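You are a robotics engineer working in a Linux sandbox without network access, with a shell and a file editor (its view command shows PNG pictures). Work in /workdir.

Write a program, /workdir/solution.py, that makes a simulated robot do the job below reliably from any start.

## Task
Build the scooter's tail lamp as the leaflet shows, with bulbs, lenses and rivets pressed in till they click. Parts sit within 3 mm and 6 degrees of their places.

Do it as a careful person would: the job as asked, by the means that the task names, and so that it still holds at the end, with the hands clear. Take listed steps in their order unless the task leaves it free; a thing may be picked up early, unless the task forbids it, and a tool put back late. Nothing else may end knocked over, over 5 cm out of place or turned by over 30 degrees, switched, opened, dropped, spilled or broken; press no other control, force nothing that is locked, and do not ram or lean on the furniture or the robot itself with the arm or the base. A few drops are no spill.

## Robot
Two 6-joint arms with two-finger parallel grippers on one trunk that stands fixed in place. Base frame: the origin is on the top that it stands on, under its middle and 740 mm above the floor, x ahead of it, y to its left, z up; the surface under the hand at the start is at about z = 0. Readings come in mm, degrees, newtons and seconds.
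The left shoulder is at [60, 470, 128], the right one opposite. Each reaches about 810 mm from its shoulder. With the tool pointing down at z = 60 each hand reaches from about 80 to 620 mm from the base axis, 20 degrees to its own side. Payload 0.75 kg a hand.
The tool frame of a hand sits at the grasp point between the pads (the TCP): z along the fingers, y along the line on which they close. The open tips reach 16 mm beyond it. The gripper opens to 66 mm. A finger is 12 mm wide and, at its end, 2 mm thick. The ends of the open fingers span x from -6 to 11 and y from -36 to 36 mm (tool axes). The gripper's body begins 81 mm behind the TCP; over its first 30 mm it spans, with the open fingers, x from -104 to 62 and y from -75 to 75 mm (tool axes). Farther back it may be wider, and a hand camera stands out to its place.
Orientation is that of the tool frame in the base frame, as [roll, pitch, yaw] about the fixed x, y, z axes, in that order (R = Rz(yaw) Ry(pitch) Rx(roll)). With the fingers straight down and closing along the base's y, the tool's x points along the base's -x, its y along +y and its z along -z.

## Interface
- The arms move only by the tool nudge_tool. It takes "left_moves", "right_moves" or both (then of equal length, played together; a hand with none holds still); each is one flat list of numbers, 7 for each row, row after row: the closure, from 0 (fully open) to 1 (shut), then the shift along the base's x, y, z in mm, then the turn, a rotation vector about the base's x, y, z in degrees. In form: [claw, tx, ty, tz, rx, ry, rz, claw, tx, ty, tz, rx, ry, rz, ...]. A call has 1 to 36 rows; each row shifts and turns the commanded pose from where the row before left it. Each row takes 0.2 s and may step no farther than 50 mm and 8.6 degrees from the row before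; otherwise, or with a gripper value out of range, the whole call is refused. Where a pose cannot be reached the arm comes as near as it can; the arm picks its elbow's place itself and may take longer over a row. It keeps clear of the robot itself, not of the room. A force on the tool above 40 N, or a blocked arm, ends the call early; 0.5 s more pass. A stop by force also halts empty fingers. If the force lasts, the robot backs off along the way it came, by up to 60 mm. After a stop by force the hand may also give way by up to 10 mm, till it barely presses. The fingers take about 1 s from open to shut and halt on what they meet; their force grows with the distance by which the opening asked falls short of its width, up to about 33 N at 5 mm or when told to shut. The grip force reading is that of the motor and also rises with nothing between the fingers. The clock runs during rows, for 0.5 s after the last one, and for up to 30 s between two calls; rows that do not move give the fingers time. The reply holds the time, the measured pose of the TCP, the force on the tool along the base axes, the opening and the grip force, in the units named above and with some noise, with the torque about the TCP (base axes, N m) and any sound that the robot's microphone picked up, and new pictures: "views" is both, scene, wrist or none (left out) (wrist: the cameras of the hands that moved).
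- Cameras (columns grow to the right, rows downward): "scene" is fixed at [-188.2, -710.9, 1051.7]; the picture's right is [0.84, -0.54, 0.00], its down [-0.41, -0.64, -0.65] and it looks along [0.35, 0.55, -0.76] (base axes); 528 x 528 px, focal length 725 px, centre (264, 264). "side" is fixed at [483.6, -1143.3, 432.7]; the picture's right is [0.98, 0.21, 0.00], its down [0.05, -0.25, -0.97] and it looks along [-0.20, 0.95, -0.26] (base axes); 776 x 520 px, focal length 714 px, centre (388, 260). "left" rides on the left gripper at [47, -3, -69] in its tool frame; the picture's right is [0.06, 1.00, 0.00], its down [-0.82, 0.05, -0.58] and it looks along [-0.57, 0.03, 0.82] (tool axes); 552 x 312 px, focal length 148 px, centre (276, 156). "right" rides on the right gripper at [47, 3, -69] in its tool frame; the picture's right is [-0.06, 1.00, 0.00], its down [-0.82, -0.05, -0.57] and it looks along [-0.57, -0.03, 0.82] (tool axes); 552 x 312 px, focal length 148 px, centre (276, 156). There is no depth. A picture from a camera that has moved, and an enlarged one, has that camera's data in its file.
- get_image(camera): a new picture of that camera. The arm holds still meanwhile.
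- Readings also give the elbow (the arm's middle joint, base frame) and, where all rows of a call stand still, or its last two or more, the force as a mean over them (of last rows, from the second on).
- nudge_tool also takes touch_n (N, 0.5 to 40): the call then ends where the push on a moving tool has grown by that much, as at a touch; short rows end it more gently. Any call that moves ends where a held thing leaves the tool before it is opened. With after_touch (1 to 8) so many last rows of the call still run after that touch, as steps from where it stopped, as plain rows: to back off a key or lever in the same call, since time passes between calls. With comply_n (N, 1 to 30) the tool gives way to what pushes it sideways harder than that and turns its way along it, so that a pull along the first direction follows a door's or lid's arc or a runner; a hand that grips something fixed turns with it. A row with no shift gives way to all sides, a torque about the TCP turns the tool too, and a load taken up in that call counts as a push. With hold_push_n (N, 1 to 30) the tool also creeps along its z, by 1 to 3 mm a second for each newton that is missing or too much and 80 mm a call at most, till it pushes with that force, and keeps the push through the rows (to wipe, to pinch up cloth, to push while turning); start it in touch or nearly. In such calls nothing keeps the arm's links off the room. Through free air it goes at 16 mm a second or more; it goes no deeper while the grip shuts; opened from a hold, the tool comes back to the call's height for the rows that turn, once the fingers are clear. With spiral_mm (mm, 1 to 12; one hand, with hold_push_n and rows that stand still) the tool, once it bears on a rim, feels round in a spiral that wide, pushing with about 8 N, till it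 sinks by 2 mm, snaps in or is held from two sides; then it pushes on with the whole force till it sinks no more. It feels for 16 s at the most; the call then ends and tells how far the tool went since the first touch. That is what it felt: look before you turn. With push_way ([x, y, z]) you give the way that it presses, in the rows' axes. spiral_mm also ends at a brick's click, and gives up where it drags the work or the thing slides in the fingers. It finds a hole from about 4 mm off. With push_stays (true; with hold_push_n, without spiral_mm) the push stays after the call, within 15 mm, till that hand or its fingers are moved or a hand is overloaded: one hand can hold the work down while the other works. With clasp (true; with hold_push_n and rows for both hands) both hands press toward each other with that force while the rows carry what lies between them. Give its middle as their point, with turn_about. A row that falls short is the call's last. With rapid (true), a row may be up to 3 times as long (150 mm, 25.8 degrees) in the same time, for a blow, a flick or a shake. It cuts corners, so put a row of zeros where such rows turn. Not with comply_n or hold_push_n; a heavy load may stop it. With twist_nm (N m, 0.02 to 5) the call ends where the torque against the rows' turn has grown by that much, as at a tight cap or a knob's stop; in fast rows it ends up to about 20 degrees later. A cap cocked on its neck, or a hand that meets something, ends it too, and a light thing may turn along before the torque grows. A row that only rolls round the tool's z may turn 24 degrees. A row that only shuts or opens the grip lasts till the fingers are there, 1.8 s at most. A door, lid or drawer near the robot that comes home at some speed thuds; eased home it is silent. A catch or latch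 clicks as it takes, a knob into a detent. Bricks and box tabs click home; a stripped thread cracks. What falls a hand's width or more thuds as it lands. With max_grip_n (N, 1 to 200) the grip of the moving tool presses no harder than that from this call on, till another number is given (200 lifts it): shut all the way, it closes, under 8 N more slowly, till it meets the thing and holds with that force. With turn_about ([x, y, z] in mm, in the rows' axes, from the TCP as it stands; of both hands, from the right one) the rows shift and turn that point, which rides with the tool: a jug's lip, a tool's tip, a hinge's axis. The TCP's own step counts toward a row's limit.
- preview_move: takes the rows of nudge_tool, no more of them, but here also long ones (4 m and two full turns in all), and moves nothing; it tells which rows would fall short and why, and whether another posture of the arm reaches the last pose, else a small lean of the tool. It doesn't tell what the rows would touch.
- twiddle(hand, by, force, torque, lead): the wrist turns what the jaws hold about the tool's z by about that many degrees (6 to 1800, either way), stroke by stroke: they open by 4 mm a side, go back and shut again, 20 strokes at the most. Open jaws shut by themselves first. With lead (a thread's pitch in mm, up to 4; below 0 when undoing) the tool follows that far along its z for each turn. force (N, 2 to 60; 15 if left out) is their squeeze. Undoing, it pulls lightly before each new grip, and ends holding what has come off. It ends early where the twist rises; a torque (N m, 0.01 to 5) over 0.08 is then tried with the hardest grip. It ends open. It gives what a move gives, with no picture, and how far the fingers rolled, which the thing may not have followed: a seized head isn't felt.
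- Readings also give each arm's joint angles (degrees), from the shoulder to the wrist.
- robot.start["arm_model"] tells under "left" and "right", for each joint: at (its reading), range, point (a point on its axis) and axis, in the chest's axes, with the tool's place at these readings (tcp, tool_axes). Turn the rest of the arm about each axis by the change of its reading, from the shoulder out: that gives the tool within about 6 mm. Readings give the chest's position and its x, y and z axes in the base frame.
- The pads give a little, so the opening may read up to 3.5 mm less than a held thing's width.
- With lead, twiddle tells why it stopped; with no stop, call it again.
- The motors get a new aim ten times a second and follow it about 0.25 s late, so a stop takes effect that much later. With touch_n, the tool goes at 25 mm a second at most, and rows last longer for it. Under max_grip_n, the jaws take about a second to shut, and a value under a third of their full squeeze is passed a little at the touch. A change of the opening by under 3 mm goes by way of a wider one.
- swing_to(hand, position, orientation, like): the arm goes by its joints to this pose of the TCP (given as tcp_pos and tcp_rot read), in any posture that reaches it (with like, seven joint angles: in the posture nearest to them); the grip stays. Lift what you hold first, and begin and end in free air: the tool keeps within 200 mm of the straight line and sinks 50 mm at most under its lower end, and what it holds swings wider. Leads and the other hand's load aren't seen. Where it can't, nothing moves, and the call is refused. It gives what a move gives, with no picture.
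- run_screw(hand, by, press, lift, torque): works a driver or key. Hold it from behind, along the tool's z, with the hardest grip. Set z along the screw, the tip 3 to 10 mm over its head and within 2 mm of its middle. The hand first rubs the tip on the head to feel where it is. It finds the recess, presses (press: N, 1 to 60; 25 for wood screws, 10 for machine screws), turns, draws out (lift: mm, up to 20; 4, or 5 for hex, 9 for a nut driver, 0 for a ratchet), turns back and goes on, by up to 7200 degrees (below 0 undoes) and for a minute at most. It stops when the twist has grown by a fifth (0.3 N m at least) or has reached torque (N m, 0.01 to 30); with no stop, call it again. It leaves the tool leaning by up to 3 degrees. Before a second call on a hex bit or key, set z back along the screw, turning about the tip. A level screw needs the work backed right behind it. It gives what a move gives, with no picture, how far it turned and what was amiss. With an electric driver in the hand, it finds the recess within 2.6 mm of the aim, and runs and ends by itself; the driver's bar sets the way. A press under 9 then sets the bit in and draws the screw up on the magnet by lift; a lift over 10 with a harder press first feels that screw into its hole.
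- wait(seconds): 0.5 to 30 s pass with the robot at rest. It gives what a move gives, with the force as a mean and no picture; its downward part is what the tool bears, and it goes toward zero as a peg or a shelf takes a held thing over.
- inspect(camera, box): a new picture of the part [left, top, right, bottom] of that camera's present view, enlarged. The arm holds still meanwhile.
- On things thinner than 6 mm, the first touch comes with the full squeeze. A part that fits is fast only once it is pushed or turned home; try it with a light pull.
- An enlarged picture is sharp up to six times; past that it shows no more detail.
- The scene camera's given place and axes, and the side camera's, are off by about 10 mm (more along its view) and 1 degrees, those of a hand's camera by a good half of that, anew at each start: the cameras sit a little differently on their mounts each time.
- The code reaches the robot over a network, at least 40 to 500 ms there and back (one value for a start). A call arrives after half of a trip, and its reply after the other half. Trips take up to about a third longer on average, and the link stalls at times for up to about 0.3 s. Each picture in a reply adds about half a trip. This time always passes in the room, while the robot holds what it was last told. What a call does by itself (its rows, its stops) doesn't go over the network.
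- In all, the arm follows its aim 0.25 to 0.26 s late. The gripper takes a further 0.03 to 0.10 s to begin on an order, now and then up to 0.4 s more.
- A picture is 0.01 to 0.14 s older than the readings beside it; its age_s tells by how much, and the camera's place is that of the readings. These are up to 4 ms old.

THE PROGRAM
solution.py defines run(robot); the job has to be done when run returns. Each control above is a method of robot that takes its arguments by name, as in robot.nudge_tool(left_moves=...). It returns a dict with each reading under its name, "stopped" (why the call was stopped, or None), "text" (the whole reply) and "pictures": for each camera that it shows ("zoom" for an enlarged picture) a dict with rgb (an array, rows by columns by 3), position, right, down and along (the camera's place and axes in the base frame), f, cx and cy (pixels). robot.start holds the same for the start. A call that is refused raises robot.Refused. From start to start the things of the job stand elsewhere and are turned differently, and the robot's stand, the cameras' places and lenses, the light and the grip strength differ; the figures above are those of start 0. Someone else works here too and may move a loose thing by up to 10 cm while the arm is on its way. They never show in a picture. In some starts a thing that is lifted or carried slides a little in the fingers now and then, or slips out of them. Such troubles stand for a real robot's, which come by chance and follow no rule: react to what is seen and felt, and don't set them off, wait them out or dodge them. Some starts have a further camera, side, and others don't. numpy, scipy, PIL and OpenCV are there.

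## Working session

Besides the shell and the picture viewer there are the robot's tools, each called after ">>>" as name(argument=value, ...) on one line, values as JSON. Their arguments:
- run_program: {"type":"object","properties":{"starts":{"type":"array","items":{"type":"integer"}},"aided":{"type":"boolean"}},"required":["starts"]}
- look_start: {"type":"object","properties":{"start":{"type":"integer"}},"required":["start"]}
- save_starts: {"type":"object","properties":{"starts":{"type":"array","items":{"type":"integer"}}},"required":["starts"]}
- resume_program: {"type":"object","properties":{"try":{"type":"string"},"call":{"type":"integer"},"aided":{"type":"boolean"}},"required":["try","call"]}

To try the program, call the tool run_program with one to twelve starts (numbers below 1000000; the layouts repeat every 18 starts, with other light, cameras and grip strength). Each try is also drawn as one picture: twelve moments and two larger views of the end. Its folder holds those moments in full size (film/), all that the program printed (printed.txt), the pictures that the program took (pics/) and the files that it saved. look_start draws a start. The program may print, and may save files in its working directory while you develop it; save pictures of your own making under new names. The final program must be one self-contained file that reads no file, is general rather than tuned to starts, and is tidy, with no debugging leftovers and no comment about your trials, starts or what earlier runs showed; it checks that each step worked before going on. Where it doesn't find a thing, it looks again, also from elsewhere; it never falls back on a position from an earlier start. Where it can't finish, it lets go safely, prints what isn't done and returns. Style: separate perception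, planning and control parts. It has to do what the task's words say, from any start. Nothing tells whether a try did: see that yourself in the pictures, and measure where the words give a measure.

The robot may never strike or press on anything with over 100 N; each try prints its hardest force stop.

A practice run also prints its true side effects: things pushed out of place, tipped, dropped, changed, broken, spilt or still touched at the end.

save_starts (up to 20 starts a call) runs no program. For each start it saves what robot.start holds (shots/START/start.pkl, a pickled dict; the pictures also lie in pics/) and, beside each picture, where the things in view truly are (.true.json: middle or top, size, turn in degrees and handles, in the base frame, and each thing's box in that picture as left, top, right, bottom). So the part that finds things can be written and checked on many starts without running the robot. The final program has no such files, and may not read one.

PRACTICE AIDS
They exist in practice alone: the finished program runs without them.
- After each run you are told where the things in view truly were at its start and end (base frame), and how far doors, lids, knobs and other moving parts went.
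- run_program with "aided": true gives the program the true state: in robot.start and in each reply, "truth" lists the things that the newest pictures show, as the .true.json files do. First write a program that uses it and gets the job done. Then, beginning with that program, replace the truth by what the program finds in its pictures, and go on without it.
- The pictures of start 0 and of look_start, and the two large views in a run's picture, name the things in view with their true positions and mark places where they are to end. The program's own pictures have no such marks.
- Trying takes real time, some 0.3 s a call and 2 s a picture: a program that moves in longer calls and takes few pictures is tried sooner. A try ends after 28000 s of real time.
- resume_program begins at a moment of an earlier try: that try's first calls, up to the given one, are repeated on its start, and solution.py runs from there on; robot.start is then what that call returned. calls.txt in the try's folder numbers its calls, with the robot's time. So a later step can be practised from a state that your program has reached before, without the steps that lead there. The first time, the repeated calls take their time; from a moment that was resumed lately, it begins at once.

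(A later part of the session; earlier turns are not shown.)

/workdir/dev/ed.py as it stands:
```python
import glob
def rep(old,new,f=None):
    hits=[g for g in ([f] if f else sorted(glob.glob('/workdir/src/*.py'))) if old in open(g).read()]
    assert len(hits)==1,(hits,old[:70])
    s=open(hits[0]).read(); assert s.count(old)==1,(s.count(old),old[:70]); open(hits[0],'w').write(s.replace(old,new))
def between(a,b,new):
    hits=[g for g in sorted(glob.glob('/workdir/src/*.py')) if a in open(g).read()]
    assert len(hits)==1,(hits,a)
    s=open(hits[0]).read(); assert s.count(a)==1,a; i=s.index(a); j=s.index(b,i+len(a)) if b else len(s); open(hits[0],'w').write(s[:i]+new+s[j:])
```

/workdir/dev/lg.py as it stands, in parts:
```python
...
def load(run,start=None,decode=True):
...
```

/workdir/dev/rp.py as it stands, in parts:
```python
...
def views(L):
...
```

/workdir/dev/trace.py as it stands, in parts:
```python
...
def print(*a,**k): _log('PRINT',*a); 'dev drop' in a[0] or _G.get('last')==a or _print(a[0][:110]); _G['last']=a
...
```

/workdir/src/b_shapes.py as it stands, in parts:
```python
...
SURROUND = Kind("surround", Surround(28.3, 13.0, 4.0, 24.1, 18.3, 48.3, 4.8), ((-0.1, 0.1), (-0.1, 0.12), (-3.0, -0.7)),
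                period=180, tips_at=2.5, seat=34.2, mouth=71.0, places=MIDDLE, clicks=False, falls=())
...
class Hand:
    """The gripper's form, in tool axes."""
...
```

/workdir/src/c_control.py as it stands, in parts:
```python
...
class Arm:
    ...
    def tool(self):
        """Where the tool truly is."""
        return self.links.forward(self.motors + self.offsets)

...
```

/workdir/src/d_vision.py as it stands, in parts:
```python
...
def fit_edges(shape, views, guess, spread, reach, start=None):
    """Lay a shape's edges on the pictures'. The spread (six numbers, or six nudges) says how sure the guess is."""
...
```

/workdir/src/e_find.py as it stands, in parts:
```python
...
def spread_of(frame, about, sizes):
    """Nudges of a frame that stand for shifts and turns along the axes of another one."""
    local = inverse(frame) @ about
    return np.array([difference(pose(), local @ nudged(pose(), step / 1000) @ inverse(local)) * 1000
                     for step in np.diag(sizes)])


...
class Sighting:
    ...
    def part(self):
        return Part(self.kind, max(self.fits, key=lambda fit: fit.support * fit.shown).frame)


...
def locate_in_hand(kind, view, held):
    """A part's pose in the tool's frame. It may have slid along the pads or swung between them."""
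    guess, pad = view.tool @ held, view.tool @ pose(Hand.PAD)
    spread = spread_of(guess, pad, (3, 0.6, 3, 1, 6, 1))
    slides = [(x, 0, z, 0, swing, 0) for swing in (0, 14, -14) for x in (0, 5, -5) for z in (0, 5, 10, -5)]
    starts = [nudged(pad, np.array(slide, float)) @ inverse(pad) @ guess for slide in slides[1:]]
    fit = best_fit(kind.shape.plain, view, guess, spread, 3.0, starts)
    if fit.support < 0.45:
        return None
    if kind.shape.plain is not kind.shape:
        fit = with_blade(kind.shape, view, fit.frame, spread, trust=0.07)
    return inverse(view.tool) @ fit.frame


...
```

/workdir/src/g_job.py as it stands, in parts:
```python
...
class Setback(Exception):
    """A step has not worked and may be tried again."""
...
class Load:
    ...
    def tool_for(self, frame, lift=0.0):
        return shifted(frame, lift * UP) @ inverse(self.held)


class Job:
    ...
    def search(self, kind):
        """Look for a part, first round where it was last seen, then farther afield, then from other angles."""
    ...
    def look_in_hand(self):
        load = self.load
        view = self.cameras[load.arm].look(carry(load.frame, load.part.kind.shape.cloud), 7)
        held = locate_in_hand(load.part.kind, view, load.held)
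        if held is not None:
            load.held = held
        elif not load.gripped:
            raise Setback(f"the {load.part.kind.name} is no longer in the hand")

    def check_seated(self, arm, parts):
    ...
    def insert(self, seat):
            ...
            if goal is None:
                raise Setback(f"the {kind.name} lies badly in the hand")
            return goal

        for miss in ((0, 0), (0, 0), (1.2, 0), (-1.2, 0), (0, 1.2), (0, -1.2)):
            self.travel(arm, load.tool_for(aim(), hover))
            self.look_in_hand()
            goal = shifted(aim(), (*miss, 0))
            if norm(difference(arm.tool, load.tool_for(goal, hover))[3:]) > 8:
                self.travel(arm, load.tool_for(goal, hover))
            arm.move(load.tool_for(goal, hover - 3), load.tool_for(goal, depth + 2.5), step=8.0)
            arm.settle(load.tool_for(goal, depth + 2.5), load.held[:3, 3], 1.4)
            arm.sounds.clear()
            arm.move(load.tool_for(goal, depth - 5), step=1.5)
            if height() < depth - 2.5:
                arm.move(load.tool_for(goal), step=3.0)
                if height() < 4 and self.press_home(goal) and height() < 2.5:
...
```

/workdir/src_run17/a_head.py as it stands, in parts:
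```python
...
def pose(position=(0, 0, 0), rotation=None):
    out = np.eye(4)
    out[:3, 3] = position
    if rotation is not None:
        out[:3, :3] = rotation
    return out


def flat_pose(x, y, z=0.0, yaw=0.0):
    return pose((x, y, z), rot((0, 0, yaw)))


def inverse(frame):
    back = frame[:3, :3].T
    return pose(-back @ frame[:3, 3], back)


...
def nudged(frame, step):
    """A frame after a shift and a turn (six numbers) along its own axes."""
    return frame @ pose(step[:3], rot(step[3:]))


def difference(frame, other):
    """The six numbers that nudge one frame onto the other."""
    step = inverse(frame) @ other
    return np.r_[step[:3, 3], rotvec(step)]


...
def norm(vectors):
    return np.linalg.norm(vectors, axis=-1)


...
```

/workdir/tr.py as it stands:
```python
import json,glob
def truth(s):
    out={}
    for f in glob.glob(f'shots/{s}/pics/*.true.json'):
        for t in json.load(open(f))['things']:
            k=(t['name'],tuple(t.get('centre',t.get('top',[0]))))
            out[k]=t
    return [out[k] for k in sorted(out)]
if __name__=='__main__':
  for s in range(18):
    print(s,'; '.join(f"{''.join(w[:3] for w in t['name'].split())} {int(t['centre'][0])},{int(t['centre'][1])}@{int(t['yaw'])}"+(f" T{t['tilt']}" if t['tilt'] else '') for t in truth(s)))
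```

>>> run_program(starts=[54,55,56,58,59,60,61,62])

```text
start 54: the program ran to its end; ended at 675 s after 306 calls; force stops 0; side effects: none; picture: runs/019_start54/film.png
truly, at the start (base frame, mm): long reflector middle [185.0, -54.0, 10.0], turned 137.0 degrees; round reflector middle [95.0, 58.0, 10.0], turned 16.0 degrees; round reflector middle [388.0, 143.0, 10.0], turned -45.0 degrees; black lamp surround middle [462.0, -98.0, 7.0], turned -86.0 degrees; clear stop bulb middle [129.0, -155.0, 21.0], turned -7.0 degrees; clear stop bulb middle [332.0, -98.0, 21.0], turned 94.0 degrees; orange indicator bulb middle [236.0, 104.0, 19.0], turned -123.0 degrees; orange indicator bulb middle [146.0, -280.0, 19.0], turned -5.0 degrees; red lens middle [266.0, 278.0, 24.0], turned -140.0 degrees; orange lens middle [324.0, 57.0, 24.0], turned 53.0 degrees; orange lens middle [434.0, 224.0, 24.0], turned -140.0 degrees; push rivet middle [389.0, -111.0, 12.0], turned -4.0 degrees; push rivet middle [450.0, -298.0, 12.0], turned -175.0 degrees; bulb board middle [304.0, -255.0, 10.0], turned -90.0 degrees; large lapped valve middle [274.0, -405.0, 40.0], turned -90.0 degrees; small lapped valve middle [274.0, -465.0, 40.0], turned -90.0 degrees
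truly, at the end (base frame, mm): long reflector middle [263.0, -40.0, 44.0], turned 90.0 degrees; round reflector middle [263.0, -115.0, 44.0], turned 46.0 degrees; round reflector middle [263.0, 37.0, 44.0], turned -70.0 degrees; black lamp surround middle [263.0, -40.0, 41.0], turned -90.0 degrees; clear stop bulb middle [263.0, -60.0, 57.0], turned -89.0 degrees; clear stop bulb middle [263.0, -20.0, 57.0], turned 90.0 degrees; orange indicator bulb middle [263.0, 36.0, 55.0], turned -90.0 degrees; orange indicator bulb middle [263.0, -116.0, 55.0], turned -90.0 degrees; red lens middle [263.0, -40.0, 58.0], turned 90.0 degrees; orange lens middle [263.0, 36.0, 58.0], turned -7.0 degrees; orange lens middle [263.0, -116.0, 58.0], turned 174.0 degrees; push rivet middle [263.0, 77.0, 37.0], turned 40.0 degrees; push rivet middle [263.0, -157.0, 37.0], turned -116.0 degrees; large lapped valve middle [274.0, -405.0, 40.0], turned -90.0 degrees; small lapped valve middle [274.0, -465.0, 40.0], turned -90.0 degrees; piston box middle [275.0, 460.0, 25.0], turned -86.0 degrees
truly, parts that move: brown carton right top flap turns from 90 (shut) to 0 (open) degrees: -0 at the start, -0 to -0 on the way, -0 at the end
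The tail lamp is built.

start 55: the program ran to its end; ended at 760 s after 288 calls; force stops 0; side effects: none; picture: runs/019_start55/film.png
truly, at the start (base frame, mm): long reflector middle [397.0, -145.0, 10.0], turned -105.0 degrees; round reflector middle [131.0, -33.0, 10.0], turned 60.0 degrees; round reflector middle [385.0, 161.0, 10.0], turned -62.0 degrees; black lamp surround middle [493.0, 6.0, 7.0], turned 90.0 degrees; clear stop bulb middle [181.0, 38.0, 21.0], turned -15.0 degrees; clear stop bulb middle [120.0, -148.0, 21.0], turned -143.0 degrees; orange indicator bulb middle [156.0, -300.0, 19.0], turned 131.0 degrees; orange indicator bulb middle [205.0, -128.0, 19.0], turned -138.0 degrees; red lens middle [343.0, 26.0, 24.0], turned -68.0 degrees; orange lens middle [270.0, 240.0, 24.0], turned -57.0 degrees; orange lens middle [136.0, 160.0, 24.0], turned -66.0 degrees; push rivet middle [305.0, -80.0, 12.0], turned 46.0 degrees; push rivet middle [456.0, -287.0, 12.0], turned -27.0 degrees; bulb board middle [304.0, -255.0, 10.0], turned -90.0 degrees; large lapped valve middle [274.0, -405.0, 40.0], turned -90.0 degrees; red rubber seal middle [380.0, -433.0, 14.0], turned -90.0 degrees
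truly, at the end (base frame, mm): long reflector middle [263.0, -40.0, 44.0], turned -90.0 degrees; round reflector middle [264.0, -116.0, 44.0], turned -31.0 degrees; round reflector middle [263.0, 37.0, 44.0], turned -77.0 degrees; black lamp surround middle [263.0, -40.0, 41.0], turned 90.0 degrees; clear stop bulb middle [263.0, -60.0, 57.0], turned -89.0 degrees; clear stop bulb middle [263.0, -20.0, 57.0], turned -90.0 degrees; orange indicator bulb middle [263.0, -116.0, 55.0], turned 90.0 degrees; orange indicator bulb middle [263.0, 36.0, 55.0], turned -90.0 degrees; red lens middle [263.0, -40.0, 58.0], turned -90.0 degrees; orange lens middle [263.0, 36.0, 58.0], turned -42.0 degrees; orange lens middle [263.0, -116.0, 58.0], turned -96.0 degrees; push rivet middle [263.0, -157.0, 37.0], turned -58.0 degrees; push rivet middle [263.0, 77.0, 37.0], turned 33.0 degrees; large lapped valve middle [274.0, -405.0, 40.0], turned -90.0 degrees; small lapped valve middle [274.0, -465.0, 40.0], turned -90.0 degrees; piston box middle [275.0, 460.0, 25.0], turned -86.0 degrees
truly, parts that move: brown carton right top flap turns from 90 (shut) to 0 (open) degrees: -0 at the start, -0 to -0 on the way, -0 at the end
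The tail lamp is built.

start 56: the program ran to its end; ended at 704 s after 305 calls; force stops 0; side effects: none; picture: runs/019_start56/film.png
truly, at the start (base frame, mm): long reflector middle [369.0, -38.0, 10.0], turned 77.0 degrees; round reflector middle [117.0, 26.0, 10.0], turned -58.0 degrees; round reflector middle [86.0, 176.0, 10.0], turned -90.0 degrees; black lamp surround middle [464.0, -64.0, 7.0], turned 91.0 degrees; clear stop bulb middle [445.0, -242.0, 21.0], turned -115.0 degrees; clear stop bulb middle [107.0, -159.0, 21.0], turned 79.0 degrees; orange indicator bulb middle [178.0, -44.0, 19.0], turned -73.0 degrees; orange indicator bulb middle [391.0, -125.0, 19.0], turned 56.0 degrees; red lens middle [432.0, 303.0, 24.0], turned -155.0 degrees; orange lens middle [388.0, 199.0, 24.0], turned -33.0 degrees; orange lens middle [303.0, 182.0, 24.0], turned -160.0 degrees; push rivet middle [309.0, 8.0, 12.0], turned 52.0 degrees; push rivet middle [182.0, -79.0, 12.0], turned 65.0 degrees; bulb board middle [304.0, -255.0, 10.0], turned -90.0 degrees; large lapped valve middle [274.0, -405.0, 40.0], turned -90.0 degrees; hollow dowel middle [225.0, -405.0, 18.0], turned -90.0 degrees
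truly, at the end (base frame, mm): long reflector middle [263.0, -40.0, 44.0], turned 90.0 degrees; round reflector middle [263.0, -115.0, 44.0], turned -14.0 degrees; round reflector middle [263.0, 35.0, 44.0], turned -60.0 degrees; black lamp surround middle [263.0, -39.0, 41.0], turned 90.0 degrees; clear stop bulb middle [263.0, -20.0, 57.0], turned -90.0 degrees; clear stop bulb middle [263.0, -60.0, 57.0], turned 90.0 degrees; orange indicator bulb middle [263.0, -116.0, 55.0], turned -90.0 degrees; orange indicator bulb middle [263.0, 36.0, 55.0], turned 90.0 degrees; red lens middle [263.0, -40.0, 58.0], turned 90.0 degrees; orange lens middle [263.0, 36.0, 58.0], turned -48.0 degrees; orange lens middle [263.0, -116.0, 58.0], turned 155.0 degrees; push rivet middle [263.0, -157.0, 37.0], turned -23.0 degrees; push rivet middle [263.0, 77.0, 37.0], turned 52.0 degrees; large lapped valve middle [274.0, -405.0, 40.0], turned -90.0 degrees; small lapped valve middle [274.0, -465.0, 40.0], turned -90.0 degrees; piston box middle [275.0, 460.0, 25.0], turned -86.0 degrees
truly, parts that move: brown carton right top flap turns from 90 (shut) to 0 (open) degrees: -0 at the start, -0 to -0 on the way, -0 at the end
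The tail lamp is built.

start 58: the program ran to its end; ended at 637 s after 295 calls; force stops 0; side effects: none; picture: runs/019_start58/film.png
truly, at the start (base frame, mm): long reflector middle [111.0, 38.0, 10.0], turned 20.0 degrees; round reflector middle [332.0, -17.0, 10.0], turned 131.0 degrees; round reflector middle [131.0, 187.0, 10.0], turned -24.0 degrees; black lamp surround middle [449.0, 38.0, 7.0], turned -92.0 degrees; clear stop bulb middle [212.0, -91.0, 21.0], turned -87.0 degrees; clear stop bulb middle [142.0, -240.0, 21.0], turned -95.0 degrees; orange indicator bulb middle [193.0, -261.0, 19.0], turned 145.0 degrees; orange indicator bulb middle [119.0, -135.0, 19.0], turned -173.0 degrees; red lens middle [328.0, 269.0, 24.0], turned 74.0 degrees; orange lens middle [474.0, 396.0, 24.0], turned -49.0 degrees; orange lens middle [314.0, -102.0, 24.0], turned -21.0 degrees; push rivet middle [424.0, -162.0, 12.0], turned -112.0 degrees; push rivet middle [346.0, 103.0, 12.0], turned 35.0 degrees; bulb board middle [303.0, -205.0, 10.0], turned -90.0 degrees; tail lamp leaflet middle [632.0, -6.0, 133.0], turned -88.0 degrees; large lapped valve middle [274.0, -355.0, 40.0], turned -90.0 degrees
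truly, at the end (base frame, mm): long reflector middle [263.0, 10.0, 44.0], turned 90.0 degrees; round reflector middle [263.0, -66.0, 44.0], turned 176.0 degrees; round reflector middle [264.0, 86.0, 44.0], turned -9.0 degrees; black lamp surround middle [263.0, 9.0, 41.0], turned -90.0 degrees; clear stop bulb middle [263.0, 30.0, 57.0], turned -90.0 degrees; clear stop bulb middle [263.0, -10.0, 57.0], turned -90.0 degrees; orange indicator bulb middle [263.0, 86.0, 55.0], turned 90.0 degrees; orange indicator bulb middle [263.0, -66.0, 55.0], turned 90.0 degrees; red lens middle [263.0, 10.0, 58.0], turned 90.0 degrees; orange lens middle [263.0, 86.0, 58.0], turned 176.0 degrees; orange lens middle [263.0, -66.0, 58.0], turned 54.0 degrees; push rivet middle [263.0, -107.0, 37.0], turned -67.0 degrees; push rivet middle [263.0, 127.0, 37.0], turned 6.0 degrees; small lapped valve middle [274.0, -415.0, 40.0], turned -90.0 degrees; large lapped valve middle [274.0, -355.0, 40.0], turned -90.0 degrees; piston box middle [275.0, 510.0, 25.0], turned -86.0 degrees
The tail lamp is built.

start 59: the program ran to its end; ended at 738 s after 308 calls; force stops 0; side effects: none; picture: runs/019_start59/film.png
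truly, at the start (base frame, mm): long reflector middle [183.0, -81.0, 10.0], turned -121.0 degrees; round reflector middle [362.0, 364.0, 10.0], turned -90.0 degrees; round reflector middle [181.0, 283.0, 10.0], turned 70.0 degrees; black lamp surround middle [453.0, -5.0, 7.0], turned -95.0 degrees; clear stop bulb middle [486.0, -167.0, 21.0], turned 87.0 degrees; clear stop bulb middle [350.0, 4.0, 21.0], turned -179.0 degrees; orange indicator bulb middle [190.0, -245.0, 19.0], turned 100.0 degrees; orange indicator bulb middle [113.0, -51.0, 19.0], turned 172.0 degrees; red lens middle [196.0, 123.0, 24.0], turned 67.0 degrees; orange lens middle [358.0, 139.0, 24.0], turned -114.0 degrees; orange lens middle [330.0, 223.0, 24.0], turned 71.0 degrees; push rivet middle [326.0, -105.0, 12.0], turned 142.0 degrees; push rivet middle [450.0, -289.0, 12.0], turned -40.0 degrees; large lapped valve middle [274.0, -355.0, 40.0], turned -90.0 degrees; bulb board middle [304.0, -205.0, 10.0], turned -90.0 degrees; small lapped valve middle [274.0, -415.0, 40.0], turned -90.0 degrees
truly, at the end (base frame, mm): long reflector middle [264.0, 10.0, 44.0], turned -90.0 degrees; round reflector middle [263.0, -66.0, 44.0], turned -150.0 degrees; round reflector middle [263.0, 87.0, 44.0], turned 70.0 degrees; black lamp surround middle [263.0, 10.0, 41.0], turned -90.0 degrees; clear stop bulb middle [263.0, 30.0, 57.0], turned 89.0 degrees; clear stop bulb middle [263.0, -10.0, 57.0], turned 90.0 degrees; orange indicator bulb middle [263.0, -66.0, 55.0], turned 90.0 degrees; orange indicator bulb middle [263.0, 86.0, 55.0], turned 90.0 degrees; red lens middle [263.0, 10.0, 58.0], turned 90.0 degrees; orange lens middle [263.0, 86.0, 58.0], turned -129.0 degrees;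 orange lens middle [263.0, -66.0, 58.0], turned 41.0 degrees; push rivet middle [263.0, 127.0, 37.0], turned 153.0 degrees; push rivet middle [263.0, -107.0, 37.0], turned 51.0 degrees; small lapped valve middle [274.0, -415.0, 40.0], turned -90.0 degrees; large lapped valve middle [274.0, -355.0, 40.0], turned -90.0 degrees; hollow dowel middle [225.0, -415.0, 18.0], turned -90.0 degrees
truly, parts that move: brown carton right top flap turns from 90 (shut) to 0 (open) degrees: -0 at the start, -0 to -0 on the way, -0 at the end
Setback: the clear bulb does not sit as it should
The tail lamp is built.

start 60: the program ran to its end; ended at 712 s after 291 calls; force stops 0; side effects: none; picture: runs/019_start60/film.png
truly, at the start (base frame, mm): long reflector middle [484.0, -259.0, 10.0], turned 104.0 degrees; round reflector middle [361.0, 186.0, 10.0], turned 61.0 degrees; round reflector middle [211.0, 53.0, 10.0], turned -28.0 degrees; black lamp surround middle [474.0, -64.0, 7.0], turned -95.0 degrees; clear stop bulb middle [195.0, -332.0, 21.0], turned -107.0 degrees; clear stop bulb middle [146.0, -110.0, 21.0], turned 173.0 degrees; orange indicator bulb middle [201.0, -89.0, 19.0], turned 52.0 degrees; orange indicator bulb middle [305.0, -163.0, 19.0], turned -94.0 degrees; red lens middle [346.0, -82.0, 24.0], turned 84.0 degrees; orange lens middle [174.0, 165.0, 24.0], turned -123.0 degrees; orange lens middle [507.0, 219.0, 24.0], turned 52.0 degrees; push rivet middle [346.0, -168.0, 12.0], turned 127.0 degrees; push rivet middle [202.0, -255.0, 12.0], turned -86.0 degrees; large lapped valve middle [274.0, -405.0, 40.0], turned -90.0 degrees; small lapped valve middle [274.0, -465.0, 40.0], turned -90.0 degrees; bulb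 board middle [303.0, -255.0, 10.0], turned -90.0 degrees
truly, at the end (base frame, mm): long reflector middle [263.0, -40.0, 44.0], turned 90.0 degrees; round reflector middle [264.0, 36.0, 44.0], turned 46.0 degrees; round reflector middle [262.0, -116.0, 44.0], turned 48.0 degrees; black lamp surround middle [263.0, -40.0, 41.0], turned -90.0 degrees; clear stop bulb middle [263.0, -20.0, 57.0], turned -89.0 degrees; clear stop bulb middle [263.0, -60.0, 57.0], turned 90.0 degrees; orange indicator bulb middle [263.0, 36.0, 55.0], turned 90.0 degrees; orange indicator bulb middle [263.0, -116.0, 55.0], turned -90.0 degrees; red lens middle [263.0, -40.0, 58.0], turned 90.0 degrees; orange lens middle [263.0, 36.0, 58.0], turned -138.0 degrees; orange lens middle [263.0, -116.0, 58.0], turned 7.0 degrees; push rivet middle [263.0, 77.0, 37.0], turned 172.0 degrees; push rivet middle [263.0, -157.0, 37.0], turned -40.0 degrees; large lapped valve middle [274.0, -405.0, 40.0], turned -90.0 degrees; small lapped valve middle [274.0, -465.0, 40.0], turned -90.0 degrees; piston box middle [275.0, 460.0, 25.0], turned -86.0 degrees
truly, parts that move: brown carton right top flap turns from 90 (shut) to 0 (open) degrees: -0 at the start, -0 to -0 on the way, -0 at the end
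The tail lamp is built.

start 61: the program ran to its end; ended at 629 s after 296 calls; force stops 0; side effects: none; picture: runs/019_start61/film.png
truly, at the start (base frame, mm): long reflector middle [334.0, 123.0, 10.0], turned -119.0 degrees; round reflector middle [154.0, 197.0, 10.0], turned -132.0 degrees; round reflector middle [230.0, 241.0, 10.0], turned -143.0 degrees; black lamp surround middle [456.0, 65.0, 7.0], turned -89.0 degrees; clear stop bulb middle [162.0, -147.0, 21.0], turned 49.0 degrees; clear stop bulb middle [373.0, -175.0, 21.0], turned 89.0 degrees; orange indicator bulb middle [112.0, -169.0, 19.0], turned -130.0 degrees; orange indicator bulb middle [413.0, -324.0, 19.0], turned 106.0 degrees; red lens middle [347.0, -18.0, 24.0], turned -174.0 degrees; orange lens middle [154.0, 36.0, 24.0], turned 30.0 degrees; orange lens middle [385.0, 336.0, 24.0], turned 158.0 degrees; push rivet middle [224.0, -145.0, 12.0], turned 1.0 degrees; push rivet middle [426.0, -185.0, 12.0], turned -142.0 degrees; bulb board middle [304.0, -255.0, 10.0], turned -90.0 degrees; large lapped valve middle [274.0, -405.0, 40.0], turned -90.0 degrees; red rubber seal middle [380.0, -433.0, 14.0], turned -90.0 degrees
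truly, at the end (base frame, mm): long reflector middle [263.0, -40.0, 44.0], turned -90.0 degrees; round reflector middle [263.0, 37.0, 44.0], turned -117.0 degrees; round reflector middle [263.0, -116.0, 44.0], turned -128.0 degrees; black lamp surround middle [263.0, -40.0, 41.0], turned -90.0 degrees; clear stop bulb middle [263.0, -60.0, 57.0], turned 90.0 degrees; clear stop bulb middle [263.0, -20.0, 57.0], turned 90.0 degrees; orange indicator bulb middle [263.0, -116.0, 55.0], turned -90.0 degrees; orange indicator bulb middle [263.0, 36.0, 55.0], turned 90.0 degrees; red lens middle [263.0, -40.0, 58.0], turned -90.0 degrees; orange lens middle [263.0, 36.0, 58.0], turned 44.0 degrees; orange lens middle [263.0, -116.0, 58.0], turned 37.0 degrees; push rivet middle [263.0, -157.0, 37.0], turned 76.0 degrees; push rivet middle [263.0, 77.0, 37.0], turned -82.0 degrees; large lapped valve middle [274.0, -405.0, 40.0], turned -90.0 degrees; small lapped valve middle [274.0, -465.0, 40.0], turned -90.0 degrees; piston box middle [275.0, 460.0, 25.0], turned -86.0 degrees
truly, parts that move: brown carton right top flap turns from 90 (shut) to 0 (open) degrees: -0 at the start, -0 to -0 on the way, -0 at the end
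The tail lamp is built.

start 62: the program ran to its end; ended at 776 s after 334 calls; force stops 0; side effects: none; picture: runs/019_start62/film.png
truly, at the start (base frame, mm): long reflector middle [175.0, 111.0, 10.0], turned -132.0 degrees; round reflector middle [244.0, 225.0, 10.0], turned -149.0 degrees; round reflector middle [324.0, 180.0, 10.0], turned 100.0 degrees; black lamp surround middle [492.0, -58.0, 7.0], turned -96.0 degrees; clear stop bulb middle [426.0, -335.0, 21.0], turned 86.0 degrees; clear stop bulb middle [132.0, -72.0, 21.0], turned 50.0 degrees; orange indicator bulb middle [397.0, -184.0, 19.0], turned -177.0 degrees; orange indicator bulb middle [185.0, -119.0, 19.0], turned 5.0 degrees; red lens middle [329.0, 76.0, 24.0], turned 33.0 degrees; orange lens middle [392.0, 211.0, 24.0], turned -119.0 degrees; orange lens middle [494.0, 146.0, 24.0], turned -2.0 degrees; push rivet middle [345.0, -129.0, 12.0], turned -31.0 degrees; push rivet middle [84.0, -209.0, 12.0], turned 100.0 degrees; bulb board middle [303.0, -255.0, 10.0], turned -90.0 degrees; large lapped valve middle [274.0, -405.0, 40.0], turned -90.0 degrees; hollow dowel middle [225.0, -405.0, 18.0], turned -90.0 degrees
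truly, at the end (base frame, mm): long reflector middle [263.0, -40.0, 44.0], turned -90.0 degrees; round reflector middle [263.0, 36.0, 44.0], turned -150.0 degrees; round reflector middle [263.0, -117.0, 44.0], turned 55.0 degrees; black lamp surround middle [263.0, -40.0, 41.0], turned -90.0 degrees; clear stop bulb middle [263.0, -20.0, 57.0], turned 90.0 degrees; clear stop bulb middle [263.0, -60.0, 57.0], turned 90.0 degrees; orange indicator bulb middle [263.0, 36.0, 55.0], turned -90.0 degrees; orange indicator bulb middle [263.0, -116.0, 55.0], turned -90.0 degrees; red lens middle [263.0, -40.0, 58.0], turned 90.0 degrees; orange lens middle [263.0, 36.0, 58.0], turned -134.0 degrees; orange lens middle [263.0, -116.0, 58.0], turned -47.0 degrees; push rivet middle [263.0, -157.0, 37.0], turned -2.0 degrees; push rivet middle [263.0, 77.0, 37.0], turned 100.0 degrees; large lapped valve middle [274.0, -405.0, 40.0], turned -90.0 degrees; small lapped valve middle [274.0, -465.0, 40.0], turned -90.0 degrees; piston box middle [275.0, 460.0, 25.0], turned -86.0 degrees
truly, parts that move: brown carton back top flap turns from 90 (shut) to 0 (open) degrees: 0 at the start, 0 to 0 on the way, 0 at the end
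Setback: the surround does not find its seat
Setback: the surround is not where it was
The tail lamp is built.
```

```bash
cd /workdir && cp -r src src_run19 && cat dev/show.py; ./py dev/show.py 19 59 | cut -c1-150 | sed -n 18,50p; echo; ./py dev/show.py 19 62 | cut -c1-170 | tail -45
```

```text
import sys; from lg import load
a=sys.argv; L=load(a[1],a[2] if a[2]!='-' else None,False); lo=int(a[3]) if len(a)>3 else 0; hi=int(a[4]) if len(a)>4 else 1e9
for e in L:
    if e.get('tag')=='log' and lo<=e['n']<=hi: print(e['n'],e['kw']['s'][:400])
113 inhand -1.3 0.1 1.8 -0.1 0.6 0.2 sup 0.64/0.66/0.24#36
118 pressed round reflector err -0.1 0.7 -0.5 u 76 uv 0.3 -0.7 left []
121 sits round reflector sup 0.81/0.81/0.81#1
121 == clear bulb
124 locate 1.0 0.5 3.4 0.0 -0.0 87.3 z 1.1 like 0.99 sup 1.00/1.00/0.59#14
126 locate 0.0 -0.0 -0.2 -0.0 0.0 0.2 z 0.9 like 0.99 sup 0.98/0.98/0.86#14
128 took right 495 -163 21 lean 10 cost 7.8 w 18.4
131 inhand -0.0 0.0 -0.6 0.1 -0.4 -0.5 sup 0.83/0.88/0.87#13
136 pressed clear bulb err 0.4 -0.0 0.1 u 20 uv -0.3 0.3 right ['snap']
139 NOTSITS clear bulb sup 0.42/0.42/0.42#1
139 PRINT Setback: the clear bulb does not sit as it should
139 == clear bulb
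142 locate -0.1 0.1 -0.2 -0.0 0.1 -0.5 z 35.8 like 0.97 sup 1.00/1.00/0.91#13
145 locate 0.2 0.1 -0.1 -0.1 0.3 179.3 z 35.7 like 0.94 sup 0.97/0.97/0.90#13
148 locate -0.0 0.1 0.1 -0.2 -0.0 0.5 z 35.9 like 0.94 sup 1.00/1.00/0.88#13
148 == clear bulb
150 locate -0.7 -1.9 0.4 0.0 -0.0 0.5 z -0.4 like 1.00 sup 0.98/0.98/0.86#14
152 took left 357 5 20 lean 10 cost 8.2 w 18.4
155 inhand 0.3 0.1 -0.8 0.0 0.1 0.1 sup 0.90/0.90/0.82#13
160 pressed clear bulb err 0.2 -0.2 0.0 u -20 uv 0.3 0.1 left ['snap']
163 sits clear bulb sup 1.00/1.00/1.00#1
163 == orange bulb
166 locate 0.1 -0.0 1.4 -0.0 -0.0 100.9 z 0.4 like 0.98 sup 0.88/0.88/0.53#14
168 locate 0.3 0.1 -0.2 -0.0 0.0 179.5 z 0.3 like 0.98 sup 0.93/0.93/0.78#14
170 took right 199 -244 18 lean 10 cost 7.8 w 13.6
173 inhand 0.1 -0.1 -0.1 0.2 0.0 -0.1 sup 1.00/1.00/0.77#13
178 pressed orange bulb err -0.8 -0.7 0.3 u -76 uv 0.3 -1.0 right ['snap']
181 sits orange bulb sup 0.96/0.96/0.96#1
181 == orange bulb
184 locate 0.4 1.7 -0.1 0.0 -0.0 -8.1 z -0.5 like 1.00 sup 1.00/1.00/0.79#14
186 took left 119 -49 17 lean 10 cost 8.5 w 13.3
189 inhand 0.2 0.1 0.6 -0.1 -0.7 0.5 sup 1.00/1.00/0.87#13
194 pressed orange bulb err 0.0 0.6 1.2 u 76 uv -0.1 -0.6 left ['snap']

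221 took left 330 76 23 lean 10 cost 3.6 w 44.9
224 inhand 0.0 -0.1 -0.7 0.0 -0.5 0.3 sup 0.83/0.83/0.83#1
229 pressed red lens err -0.1 0.1 1.2 u 0 uv -0.1 -0.1 left ['snap']
232 sits red lens sup 0.87/0.87/0.87#1
232 == surround
235 locate 0.4 -0.5 -0.6 -0.0 -0.0 -0.1 z 0.1 like 0.68 sup 0.81/0.81/0.81#2
237 took right 492 -56 7 lean 10 cost 8.0 w 56.0
240 inhand None sup 0.40/0.44/0.19#36
245 inhand None sup 0.33/0.38/0.23#36
250 inhand None sup 0.37/0.37/0.20#36
255 inhand None sup 0.33/0.39/0.19#36
260 inhand None sup 0.34/0.36/0.23#36
265 inhand None sup 0.32/0.36/0.25#36
268 PRINT Setback: the surround does not find its seat
268 PUTDOWN 430 0 -1 0 90
274 == surround
277 locate None sup 0.27/0.28/0.27#16
277 PRINT Setback: the surround is not where it was
277 == surround
281 find 2 views want 1 got 1 [('surround', '431 65 5', '0', '0.85')]
283 locate -0.5 0.2 -0.5 0.0 -0.0 0.0 z -1.7 like 0.60 sup 0.85/0.85/0.85#2
285 took left 430 64 5 lean 10 cost 7.5 w 54.2
288 inhand 0.1 -0.1 -0.0 0.2 -0.2 -0.0 sup 0.85/0.85/0.85#1
294 pressed surround err -1.2 -0.2 0.7 u 0 uv -1.2 0.2 left []
297 sits surround sup 0.88/0.88/0.88#1
297 == rivet
300 locate -1.5 0.2 -0.4 0.0 -0.0 0.0 z -0.3 like 0.86 sup 0.82/0.84/0.84#2
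302 took right 346 -128 12 lean 10 cost 7.4 w 14.6
305 inhand 0.4 0.2 -0.6 0.6 -0.1 -0.1 sup 0.90/0.90/0.90#1
312 pressed rivet err 0.5 -1.6 0.7 u -117 uv -0.5 -1.6 right ['snap']
315 sits rivet sup 0.91/0.91/0.91#1
315 == rivet
317 locate -0.6 -0.1 -0.4 0.0 -0.0 -0.0 z -0.7 like 0.92 sup 0.85/0.85/0.85#2
319 took right 84 -209 11 lean 10 cost 9.0 w 14.6
322 inhand 0.1 0.1 0.3 -0.4 0.2 0.1 sup 0.94/0.94/0.94#1
328 pressed rivet err 0.7 1.6 -0.4 u 117 uv -0.7 1.6 right ['snap']
331 sits rivet sup 0.76/0.76/0.76#1
333 sits red lens sup 1.00/1.00/1.00#1
333 sits orange lens sup 0.89/0.89/0.89#1
333 sits orange lens sup 0.85/0.85/0.85#1
333 sits rivet sup 0.82/0.82/0.82#1
333 sits rivet sup 0.80/0.80/0.80#1
333 sits surround sup 0.87/0.87/0.87#1
334 PRINT The tail lamp is built.
334 cpu 148
```

```bash
cd /workdir && cat dev/vw.py; ./build final; ./py dev/vw.py 19 62 235 240 277 && cp v/a.png v/b.png && ./py dev/vw.py 19 59 139 142 && ./py - <<'E'
import cv2,numpy as np
a=cv2.imread('v/a.png');b=cv2.imread('v/b.png');w=max(a.shape[1],b.shape[1])
p=lambda x:np.pad(x,((0,0),(0,w-x.shape[1]),(0,0)))
cv2.imwrite('v/a.png',np.vstack([p(b),p(a)])); print(a.shape,b.shape)
E
./py dev/rp.py 19 62 233 246
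```

```text
"""vw.py RUN START n n n ...: logged views with their fits"""
from rp import *
a=sys.argv; L=load(a[1],a[2]); V={v.n:v for v in views(L)}; ims=[]
for n in map(int,a[3:]):
    v=V[n]; im=big(v,1,.8)
    for f in v.fits:
        sh=BYNAME[f['kind']].shape
        for F,col in ((f['guess'],(255,0,0)),(f['frame'],(0,255,0))):
            if F is not None and (col[1] or f['frame'] is None): dots(im,v.project(carry(F,sh.edges(carry(inverse(F),v.eye)).points)),1,col,.8)
    im=cv2.resize(im,(552,312)); cv2.putText(im,str(n),(2,14),0,.5,(0,255,255)); ims.append(im)
if len(ims)%2: ims.append(ims[0]*0)
cv2.imwrite('v/a.png',np.vstack([np.hstack(ims[i:i+2]) for i in range(0,len(ims),2)]))
(312, 1104, 3) (624, 1104, 3)
233 l 19 sum [  7.9 463.6  97.5] pad [278.4 431.2 221.8] w 65.9 F [ 2. -1.  1.] q [ -9. -15. 104.  -3.  92. -12.]  
234 r 19 sum [ 213.6  373.6 -142.1] pad [492.1 -55.6  64.2] w 65.8 F [2. 1. 0.] q [ 41.  64.  25.   7.  85. -40.]  
235     locate 0.4 -0.5 -0.6 -0.0 -0.0 -0.1 z 0.1 like 0.68 sup 0.81/0.81/0.81#2
236 r 13 sum [  2.    1.6 -55.4] pad [492.  -56.7  10.3] w 65.8 F [-2. -1. -1.] q [ 41.  65.  34.   7.  75. -41.]  
237 r 3 sum [0. 0. 0.] pad [491.9 -57.2  10.9] w 56.0 F [-2. -2. -0.] q [ 41.  65.  34.   7.  75. -41.]  
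237     took right 492 -56 7 lean 10 cost 8.0 w 56.0
238 r 10 sum [-1.9 -2.1 58.4] pad [491.3 -57.9  65.8] w 56.0 F [-2. -2. -2.] q [ 41.  63.  25.   7.  85. -39.]  
239 r 19 sum [-229.1   18.3   24. ] pad [260.7 -38.6  98.1] w 56.0 F [-1.  0. -1.] q [ 63.  31.  75.   6.  66. -26.]  
240     inhand None sup 0.40/0.44/0.19#36
241 r 7 sum [  0.2   0.3 -15.5] pad [264.4 -38.3  91.5] w 56.0 F [-1. -2.  3.] q [ 63.  32.  76.   6.  63. -26.]  
242 r 13 sum [ 0.1  0.2 -7.6] pad [264.4 -38.   91.5] w 56.0 F [-2. -6. 11.] q [ 63.  31.  77.   6.  62. -26.]  
243 r 6 sum [ 0.8  1.5 27.1] pad [264.2 -37.8 101.9] w 56.0 F [0. 1. 0.] q [ 63.  31.  75.   6.  65. -26.]  
244 r 7 sum [-1.1 -2.  -4. ] pad [263.9 -39.1  98.5] w 56.0 F [0. 0. 1.] q [ 63.  31.  75.   6.  66. -26.]  
245     inhand None sup 0.33/0.38/0.23#36
246 r 7 sum [  0.2   0.3 -15.5] pad [263.7 -38.   91.4] w 56.0 F [-1. -1.  2.] q [ 63.  32.  76.   6.  63. -26.]  
```

View /workdir/v/a.png

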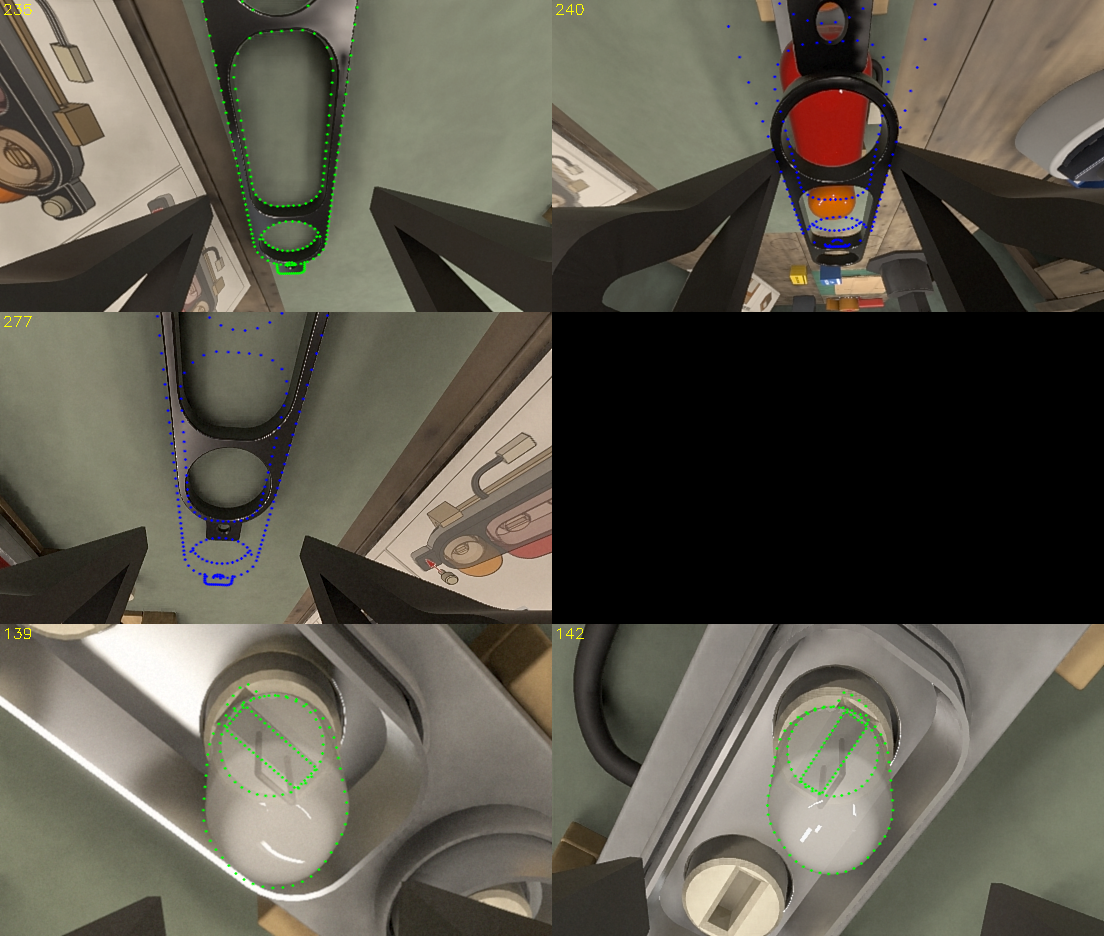

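```bash
cd /workdir && cat > dev/st.py <<'E'
"""statistics of supports over runs"""
import sys,glob,re,collections,numpy as np; from lg import load
D=collections.defaultdict(list)
for pat in sys.argv[1:]:
  for d in sorted(glob.glob(f'runs/{int(pat):03d}_*')):
    r,s=int(d[5:8]),int(d.split('start')[-1]); k=None
    for e in load(r,s,False):
        if e.get('tag')!='log': continue
        t=e['kw']['s']
        if t.startswith('=='): k=t[3:]
        m=re.search(r'sup ([\d.]+)/([\d.]+)',t)
        if m:
            w=t.split()[0].replace('NOTSITS','sits'); kk=' '.join(t.split()[1:-2]) if w=='sits' else k
            D[w,kk].append((float(m[2]),f'{r}:{s}:{e["n"]}'))
for key in sorted(D):
    v=sorted(D[key]); print(*key,len(v),'med',v[len(v)//2][0],' '.join(f'{a}@{b}' for a,b in v[:4]))
E
./py dev/st.py 14 15 16 17 19
```

```text
inhand clear bulb 56 med 0.94 0.84@15:43:160 0.85@19:56:153 0.87@14:48:153 0.88@14:37:156
inhand long reflector 28 med 0.81 0.72@14:48:83 0.73@15:42:81 0.74@19:59:81 0.77@15:40:81
inhand orange bulb 55 med 1.0 0.92@14:45:194 0.92@15:43:193 0.92@15:46:168 0.92@19:60:180
inhand orange lens 78 med 0.9 0.72@14:37:235 0.74@19:55:195 0.77@15:46:208 0.77@17:47:228
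inhand red lens 25 med 0.81 0.68@17:49:301 0.7@17:52:231 0.72@17:69:234 0.73@17:49:233
inhand rivet 48 med 0.87 0.74@14:48:323 0.76@14:45:350 0.76@17:50:292 0.76@17:57:260
inhand round reflector 58 med 0.89 0.61@14:45:117 0.62@15:39:103 0.62@17:50:97 0.62@19:62:95
inhand surround 31 med 0.86 0.36@19:62:260 0.36@19:62:265 0.37@19:62:250 0.38@19:62:245
locate clear bulb 132 med 0.98 0.76@15:39:131 0.83@19:56:130 0.86@17:50:143 0.88@14:48:131
locate long reflector 30 med 0.93 0.09@15:41:76 0.13@15:39:76 0.8@19:60:76 0.82@15:38:76
locate orange bulb 68 med 0.98 0.8@17:57:174 0.81@19:58:160 0.83@14:37:187 0.83@15:43:186
locate orange lens 65 med 0.96 0.76@15:40:215 0.8@15:40:221 0.81@14:36:209 0.81@19:58:197
locate red lens 27 med 0.84 0.26@17:52:291 0.66@14:37:267 0.67@17:44:226 0.68@17:47:241
locate rivet 49 med 0.89 0.0@17:44:272 0.32@14:48:363 0.34@17:44:554 0.81@15:41:299
locate round reflector 57 med 0.94 0.03@17:47:91 0.86@15:51:107 0.88@17:52:108 0.88@17:69:107
locate surround 31 med 0.83 0.28@19:62:277 0.73@14:37:293 0.73@19:55:239 0.74@15:46:253
sits clear bulb 54 med 0.94 0.42@19:59:139 0.74@17:53:141 0.77@17:52:141 0.78@14:37:146
sits long reflector 28 med 0.72 0.49@14:48:94 0.52@15:42:91 0.53@19:60:89 0.57@17:50:89
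sits orange bulb 52 med 0.96 0.85@14:37:202 0.88@14:36:199 0.88@17:49:170 0.88@17:57:187
sits orange lens 102 med 0.89 0.75@15:46:216 0.77@17:49:293 0.77@17:52:288 0.79@15:40:300
sits red lens 50 med 0.89 0.05@17:52:288 0.75@15:46:303 0.75@17:57:287 0.81@19:56:254
sits rivet 96 med 0.8 0.53@17:50:285 0.53@19:60:288 0.62@15:43:294 0.62@17:52:271
sits round reflector 56 med 0.8 0.52@19:55:105 0.55@14:36:127 0.6@15:38:120 0.65@17:52:105
sits surround 49 med 0.82 0.63@15:46:268 0.63@19:55:252 0.66@17:52:288 0.67@14:48:315
```

```bash
cd /workdir && cat > /tmp/e.py <<'E'
from ed import *
rep('''    starts = [nudged(pad, np.array(slide, float)) @ inverse(pad) @ guess for slide in slides[1:]]
''','''    slides += [(side * x, 0, 0, 0, 0, 0) for x in np.arange(10, kind.shape.size[0] / 2, 5) for side in (1, -1)]
    starts = [nudged(pad, np.array(slide, float)) @ inverse(pad) @ guess for slide in slides[1:]]
''')
rep('''    if fit.support < 0.45:
        return None''','''    if fit.support < 0.5:
        return None''')
rep('''        if held is not None:
            load.held = held
        elif not load.gripped:
            raise Setback(f"the {load.part.kind.name} is no longer in the hand")
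''','''        if held is None:
            raise Setback(f"the {load.part.kind.name} is not to be seen in the hand")
        load.held = held
''')
rep('''            if norm(difference(arm.tool, load.tool_for(goal, hover))[3:]) > 8:''','''            if abs(difference(arm.tool, load.tool_for(goal, hover))).max() > 8:''')
E
./py /tmp/e.py; ./build final; ./py - <<'E'
from rp import *
L=load(19,62)
for v in views(L):
    for f in v.fits:
        if f['what']=='hand' and f['kind']=='surround':
            t=time.time(); h=inverse(v.tool)@f['guess']; r=locate_in_hand(SURROUND,v,h); print(v.n,None if r is None else difference(h,r),time.time()-t)
E
```

```text
240 None 2.5670711994171143
245 None 2.746483325958252
250 None 2.816284418106079
255 None 3.54145884513855
260 None 3.4221224784851074
265 None 2.9278852939605713
288 [ 0.03  0.16 -0.01  0.18  0.21  0.  ] 0.03985428810119629
```

```bash
cd /workdir && ./py - <<'E'
from rp import *
L=load(19,62)
v=[v for v in views(L) if v.n==240][0]; f=v.fits[0]; G=f['guess']; pad=v.tool@pose(Hand.PAD)
R=[]
for x in range(-80,81,10):
  for sw in (-20,-10,0,10,20):
    st=nudged(pad,np.array([0,0,0,0,sw,0.]))@inverse(pad)@G@pose((x,0,0))
    fit=fit_edges(SURROUND.shape,[v],st,spread_of(st,pad,(3,.6,3,1,6,1)),3.0); R.append((fit.support,x,sw,difference(G,fit.frame)))
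for r in sorted(R,key=lambda r:-r[0])[:6]: print(r)
E
```

```text
(np.float64(0.7522935779816514), 70, 0, array([66.21, -0.27, -0.07,  0.03,  0.09, -0.44]))
(np.float64(0.6037735849056604), 60, 0, array([61.4 , -0.24,  0.43, -0.18, -0.57, -0.44]))
(np.float64(0.4407894736842105), 20, 0, array([18.31,  0.01,  0.22, -0.  ,  0.78, -0.35]))
(np.float64(0.4305555555555556), -20, 20, array([-20.02,   0.33,   5.03,   0.23,  21.59,  -0.08]))
(np.float64(0.42857142857142855), -80, 0, array([-86.35,   0.3 ,  -1.41,   0.14,  -1.22,  -0.03]))
(np.float64(0.42857142857142855), -10, 20, array([-15.25,   0.43,   2.58,   0.3 ,  22.48,  -0.58]))
```

```bash
cd /workdir && cat > /tmp/e.py <<'E'
from ed import *
rep('''    slides += [(side * x, 0, 0, 0, 0, 0) for x in np.arange(10, kind.shape.size[0] / 2, 5) for side in (1, -1)]
    starts = [nudged(pad, np.array(slide, float)) @ inverse(pad) @ guess for slide in slides[1:]]
''','''    starts = [nudged(pad, np.array(slide, float)) @ inverse(pad) @ guess for slide in slides[1:]]
    starts += [guess @ flat_pose(side * x, 0) for x in np.arange(10, kind.shape.size[0] / 2, 5) for side in (1, -1)]
''')
E
./py /tmp/e.py; ./build final; ./py - <<'E'
from rp import *
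L=load(19,62)
for v in views(L):
    for f in v.fits:
        if f['what']=='hand' and f['kind']=='surround':
            t=time.time(); h=inverse(v.tool)@f['guess']; r=locate_in_hand(SURROUND,v,h); print(v.n,None if r is None else difference(h,r),time.time()-t)
E
./build
```

```text
240 [64.92 -0.28  0.41 -0.    0.17 -0.46] 1.8930001258850098
245 [64.35 -0.19 -3.4   0.15  3.59 -0.4 ] 2.1384057998657227
250 [64.33 -0.17 -3.83  0.24  3.96 -0.39] 2.504317045211792
255 [64.23 -0.17 -3.82  0.31  4.05 -0.39] 2.2576828002929688
260 [64.27 -0.17 -3.87  0.3   4.07 -0.39] 2.079233169555664
265 [64.24 -0.16 -3.88  0.25  4.1  -0.38] 1.9644379615783691
288 [ 0.03  0.16 -0.01  0.18  0.21  0.  ] 0.03586840629577637
```

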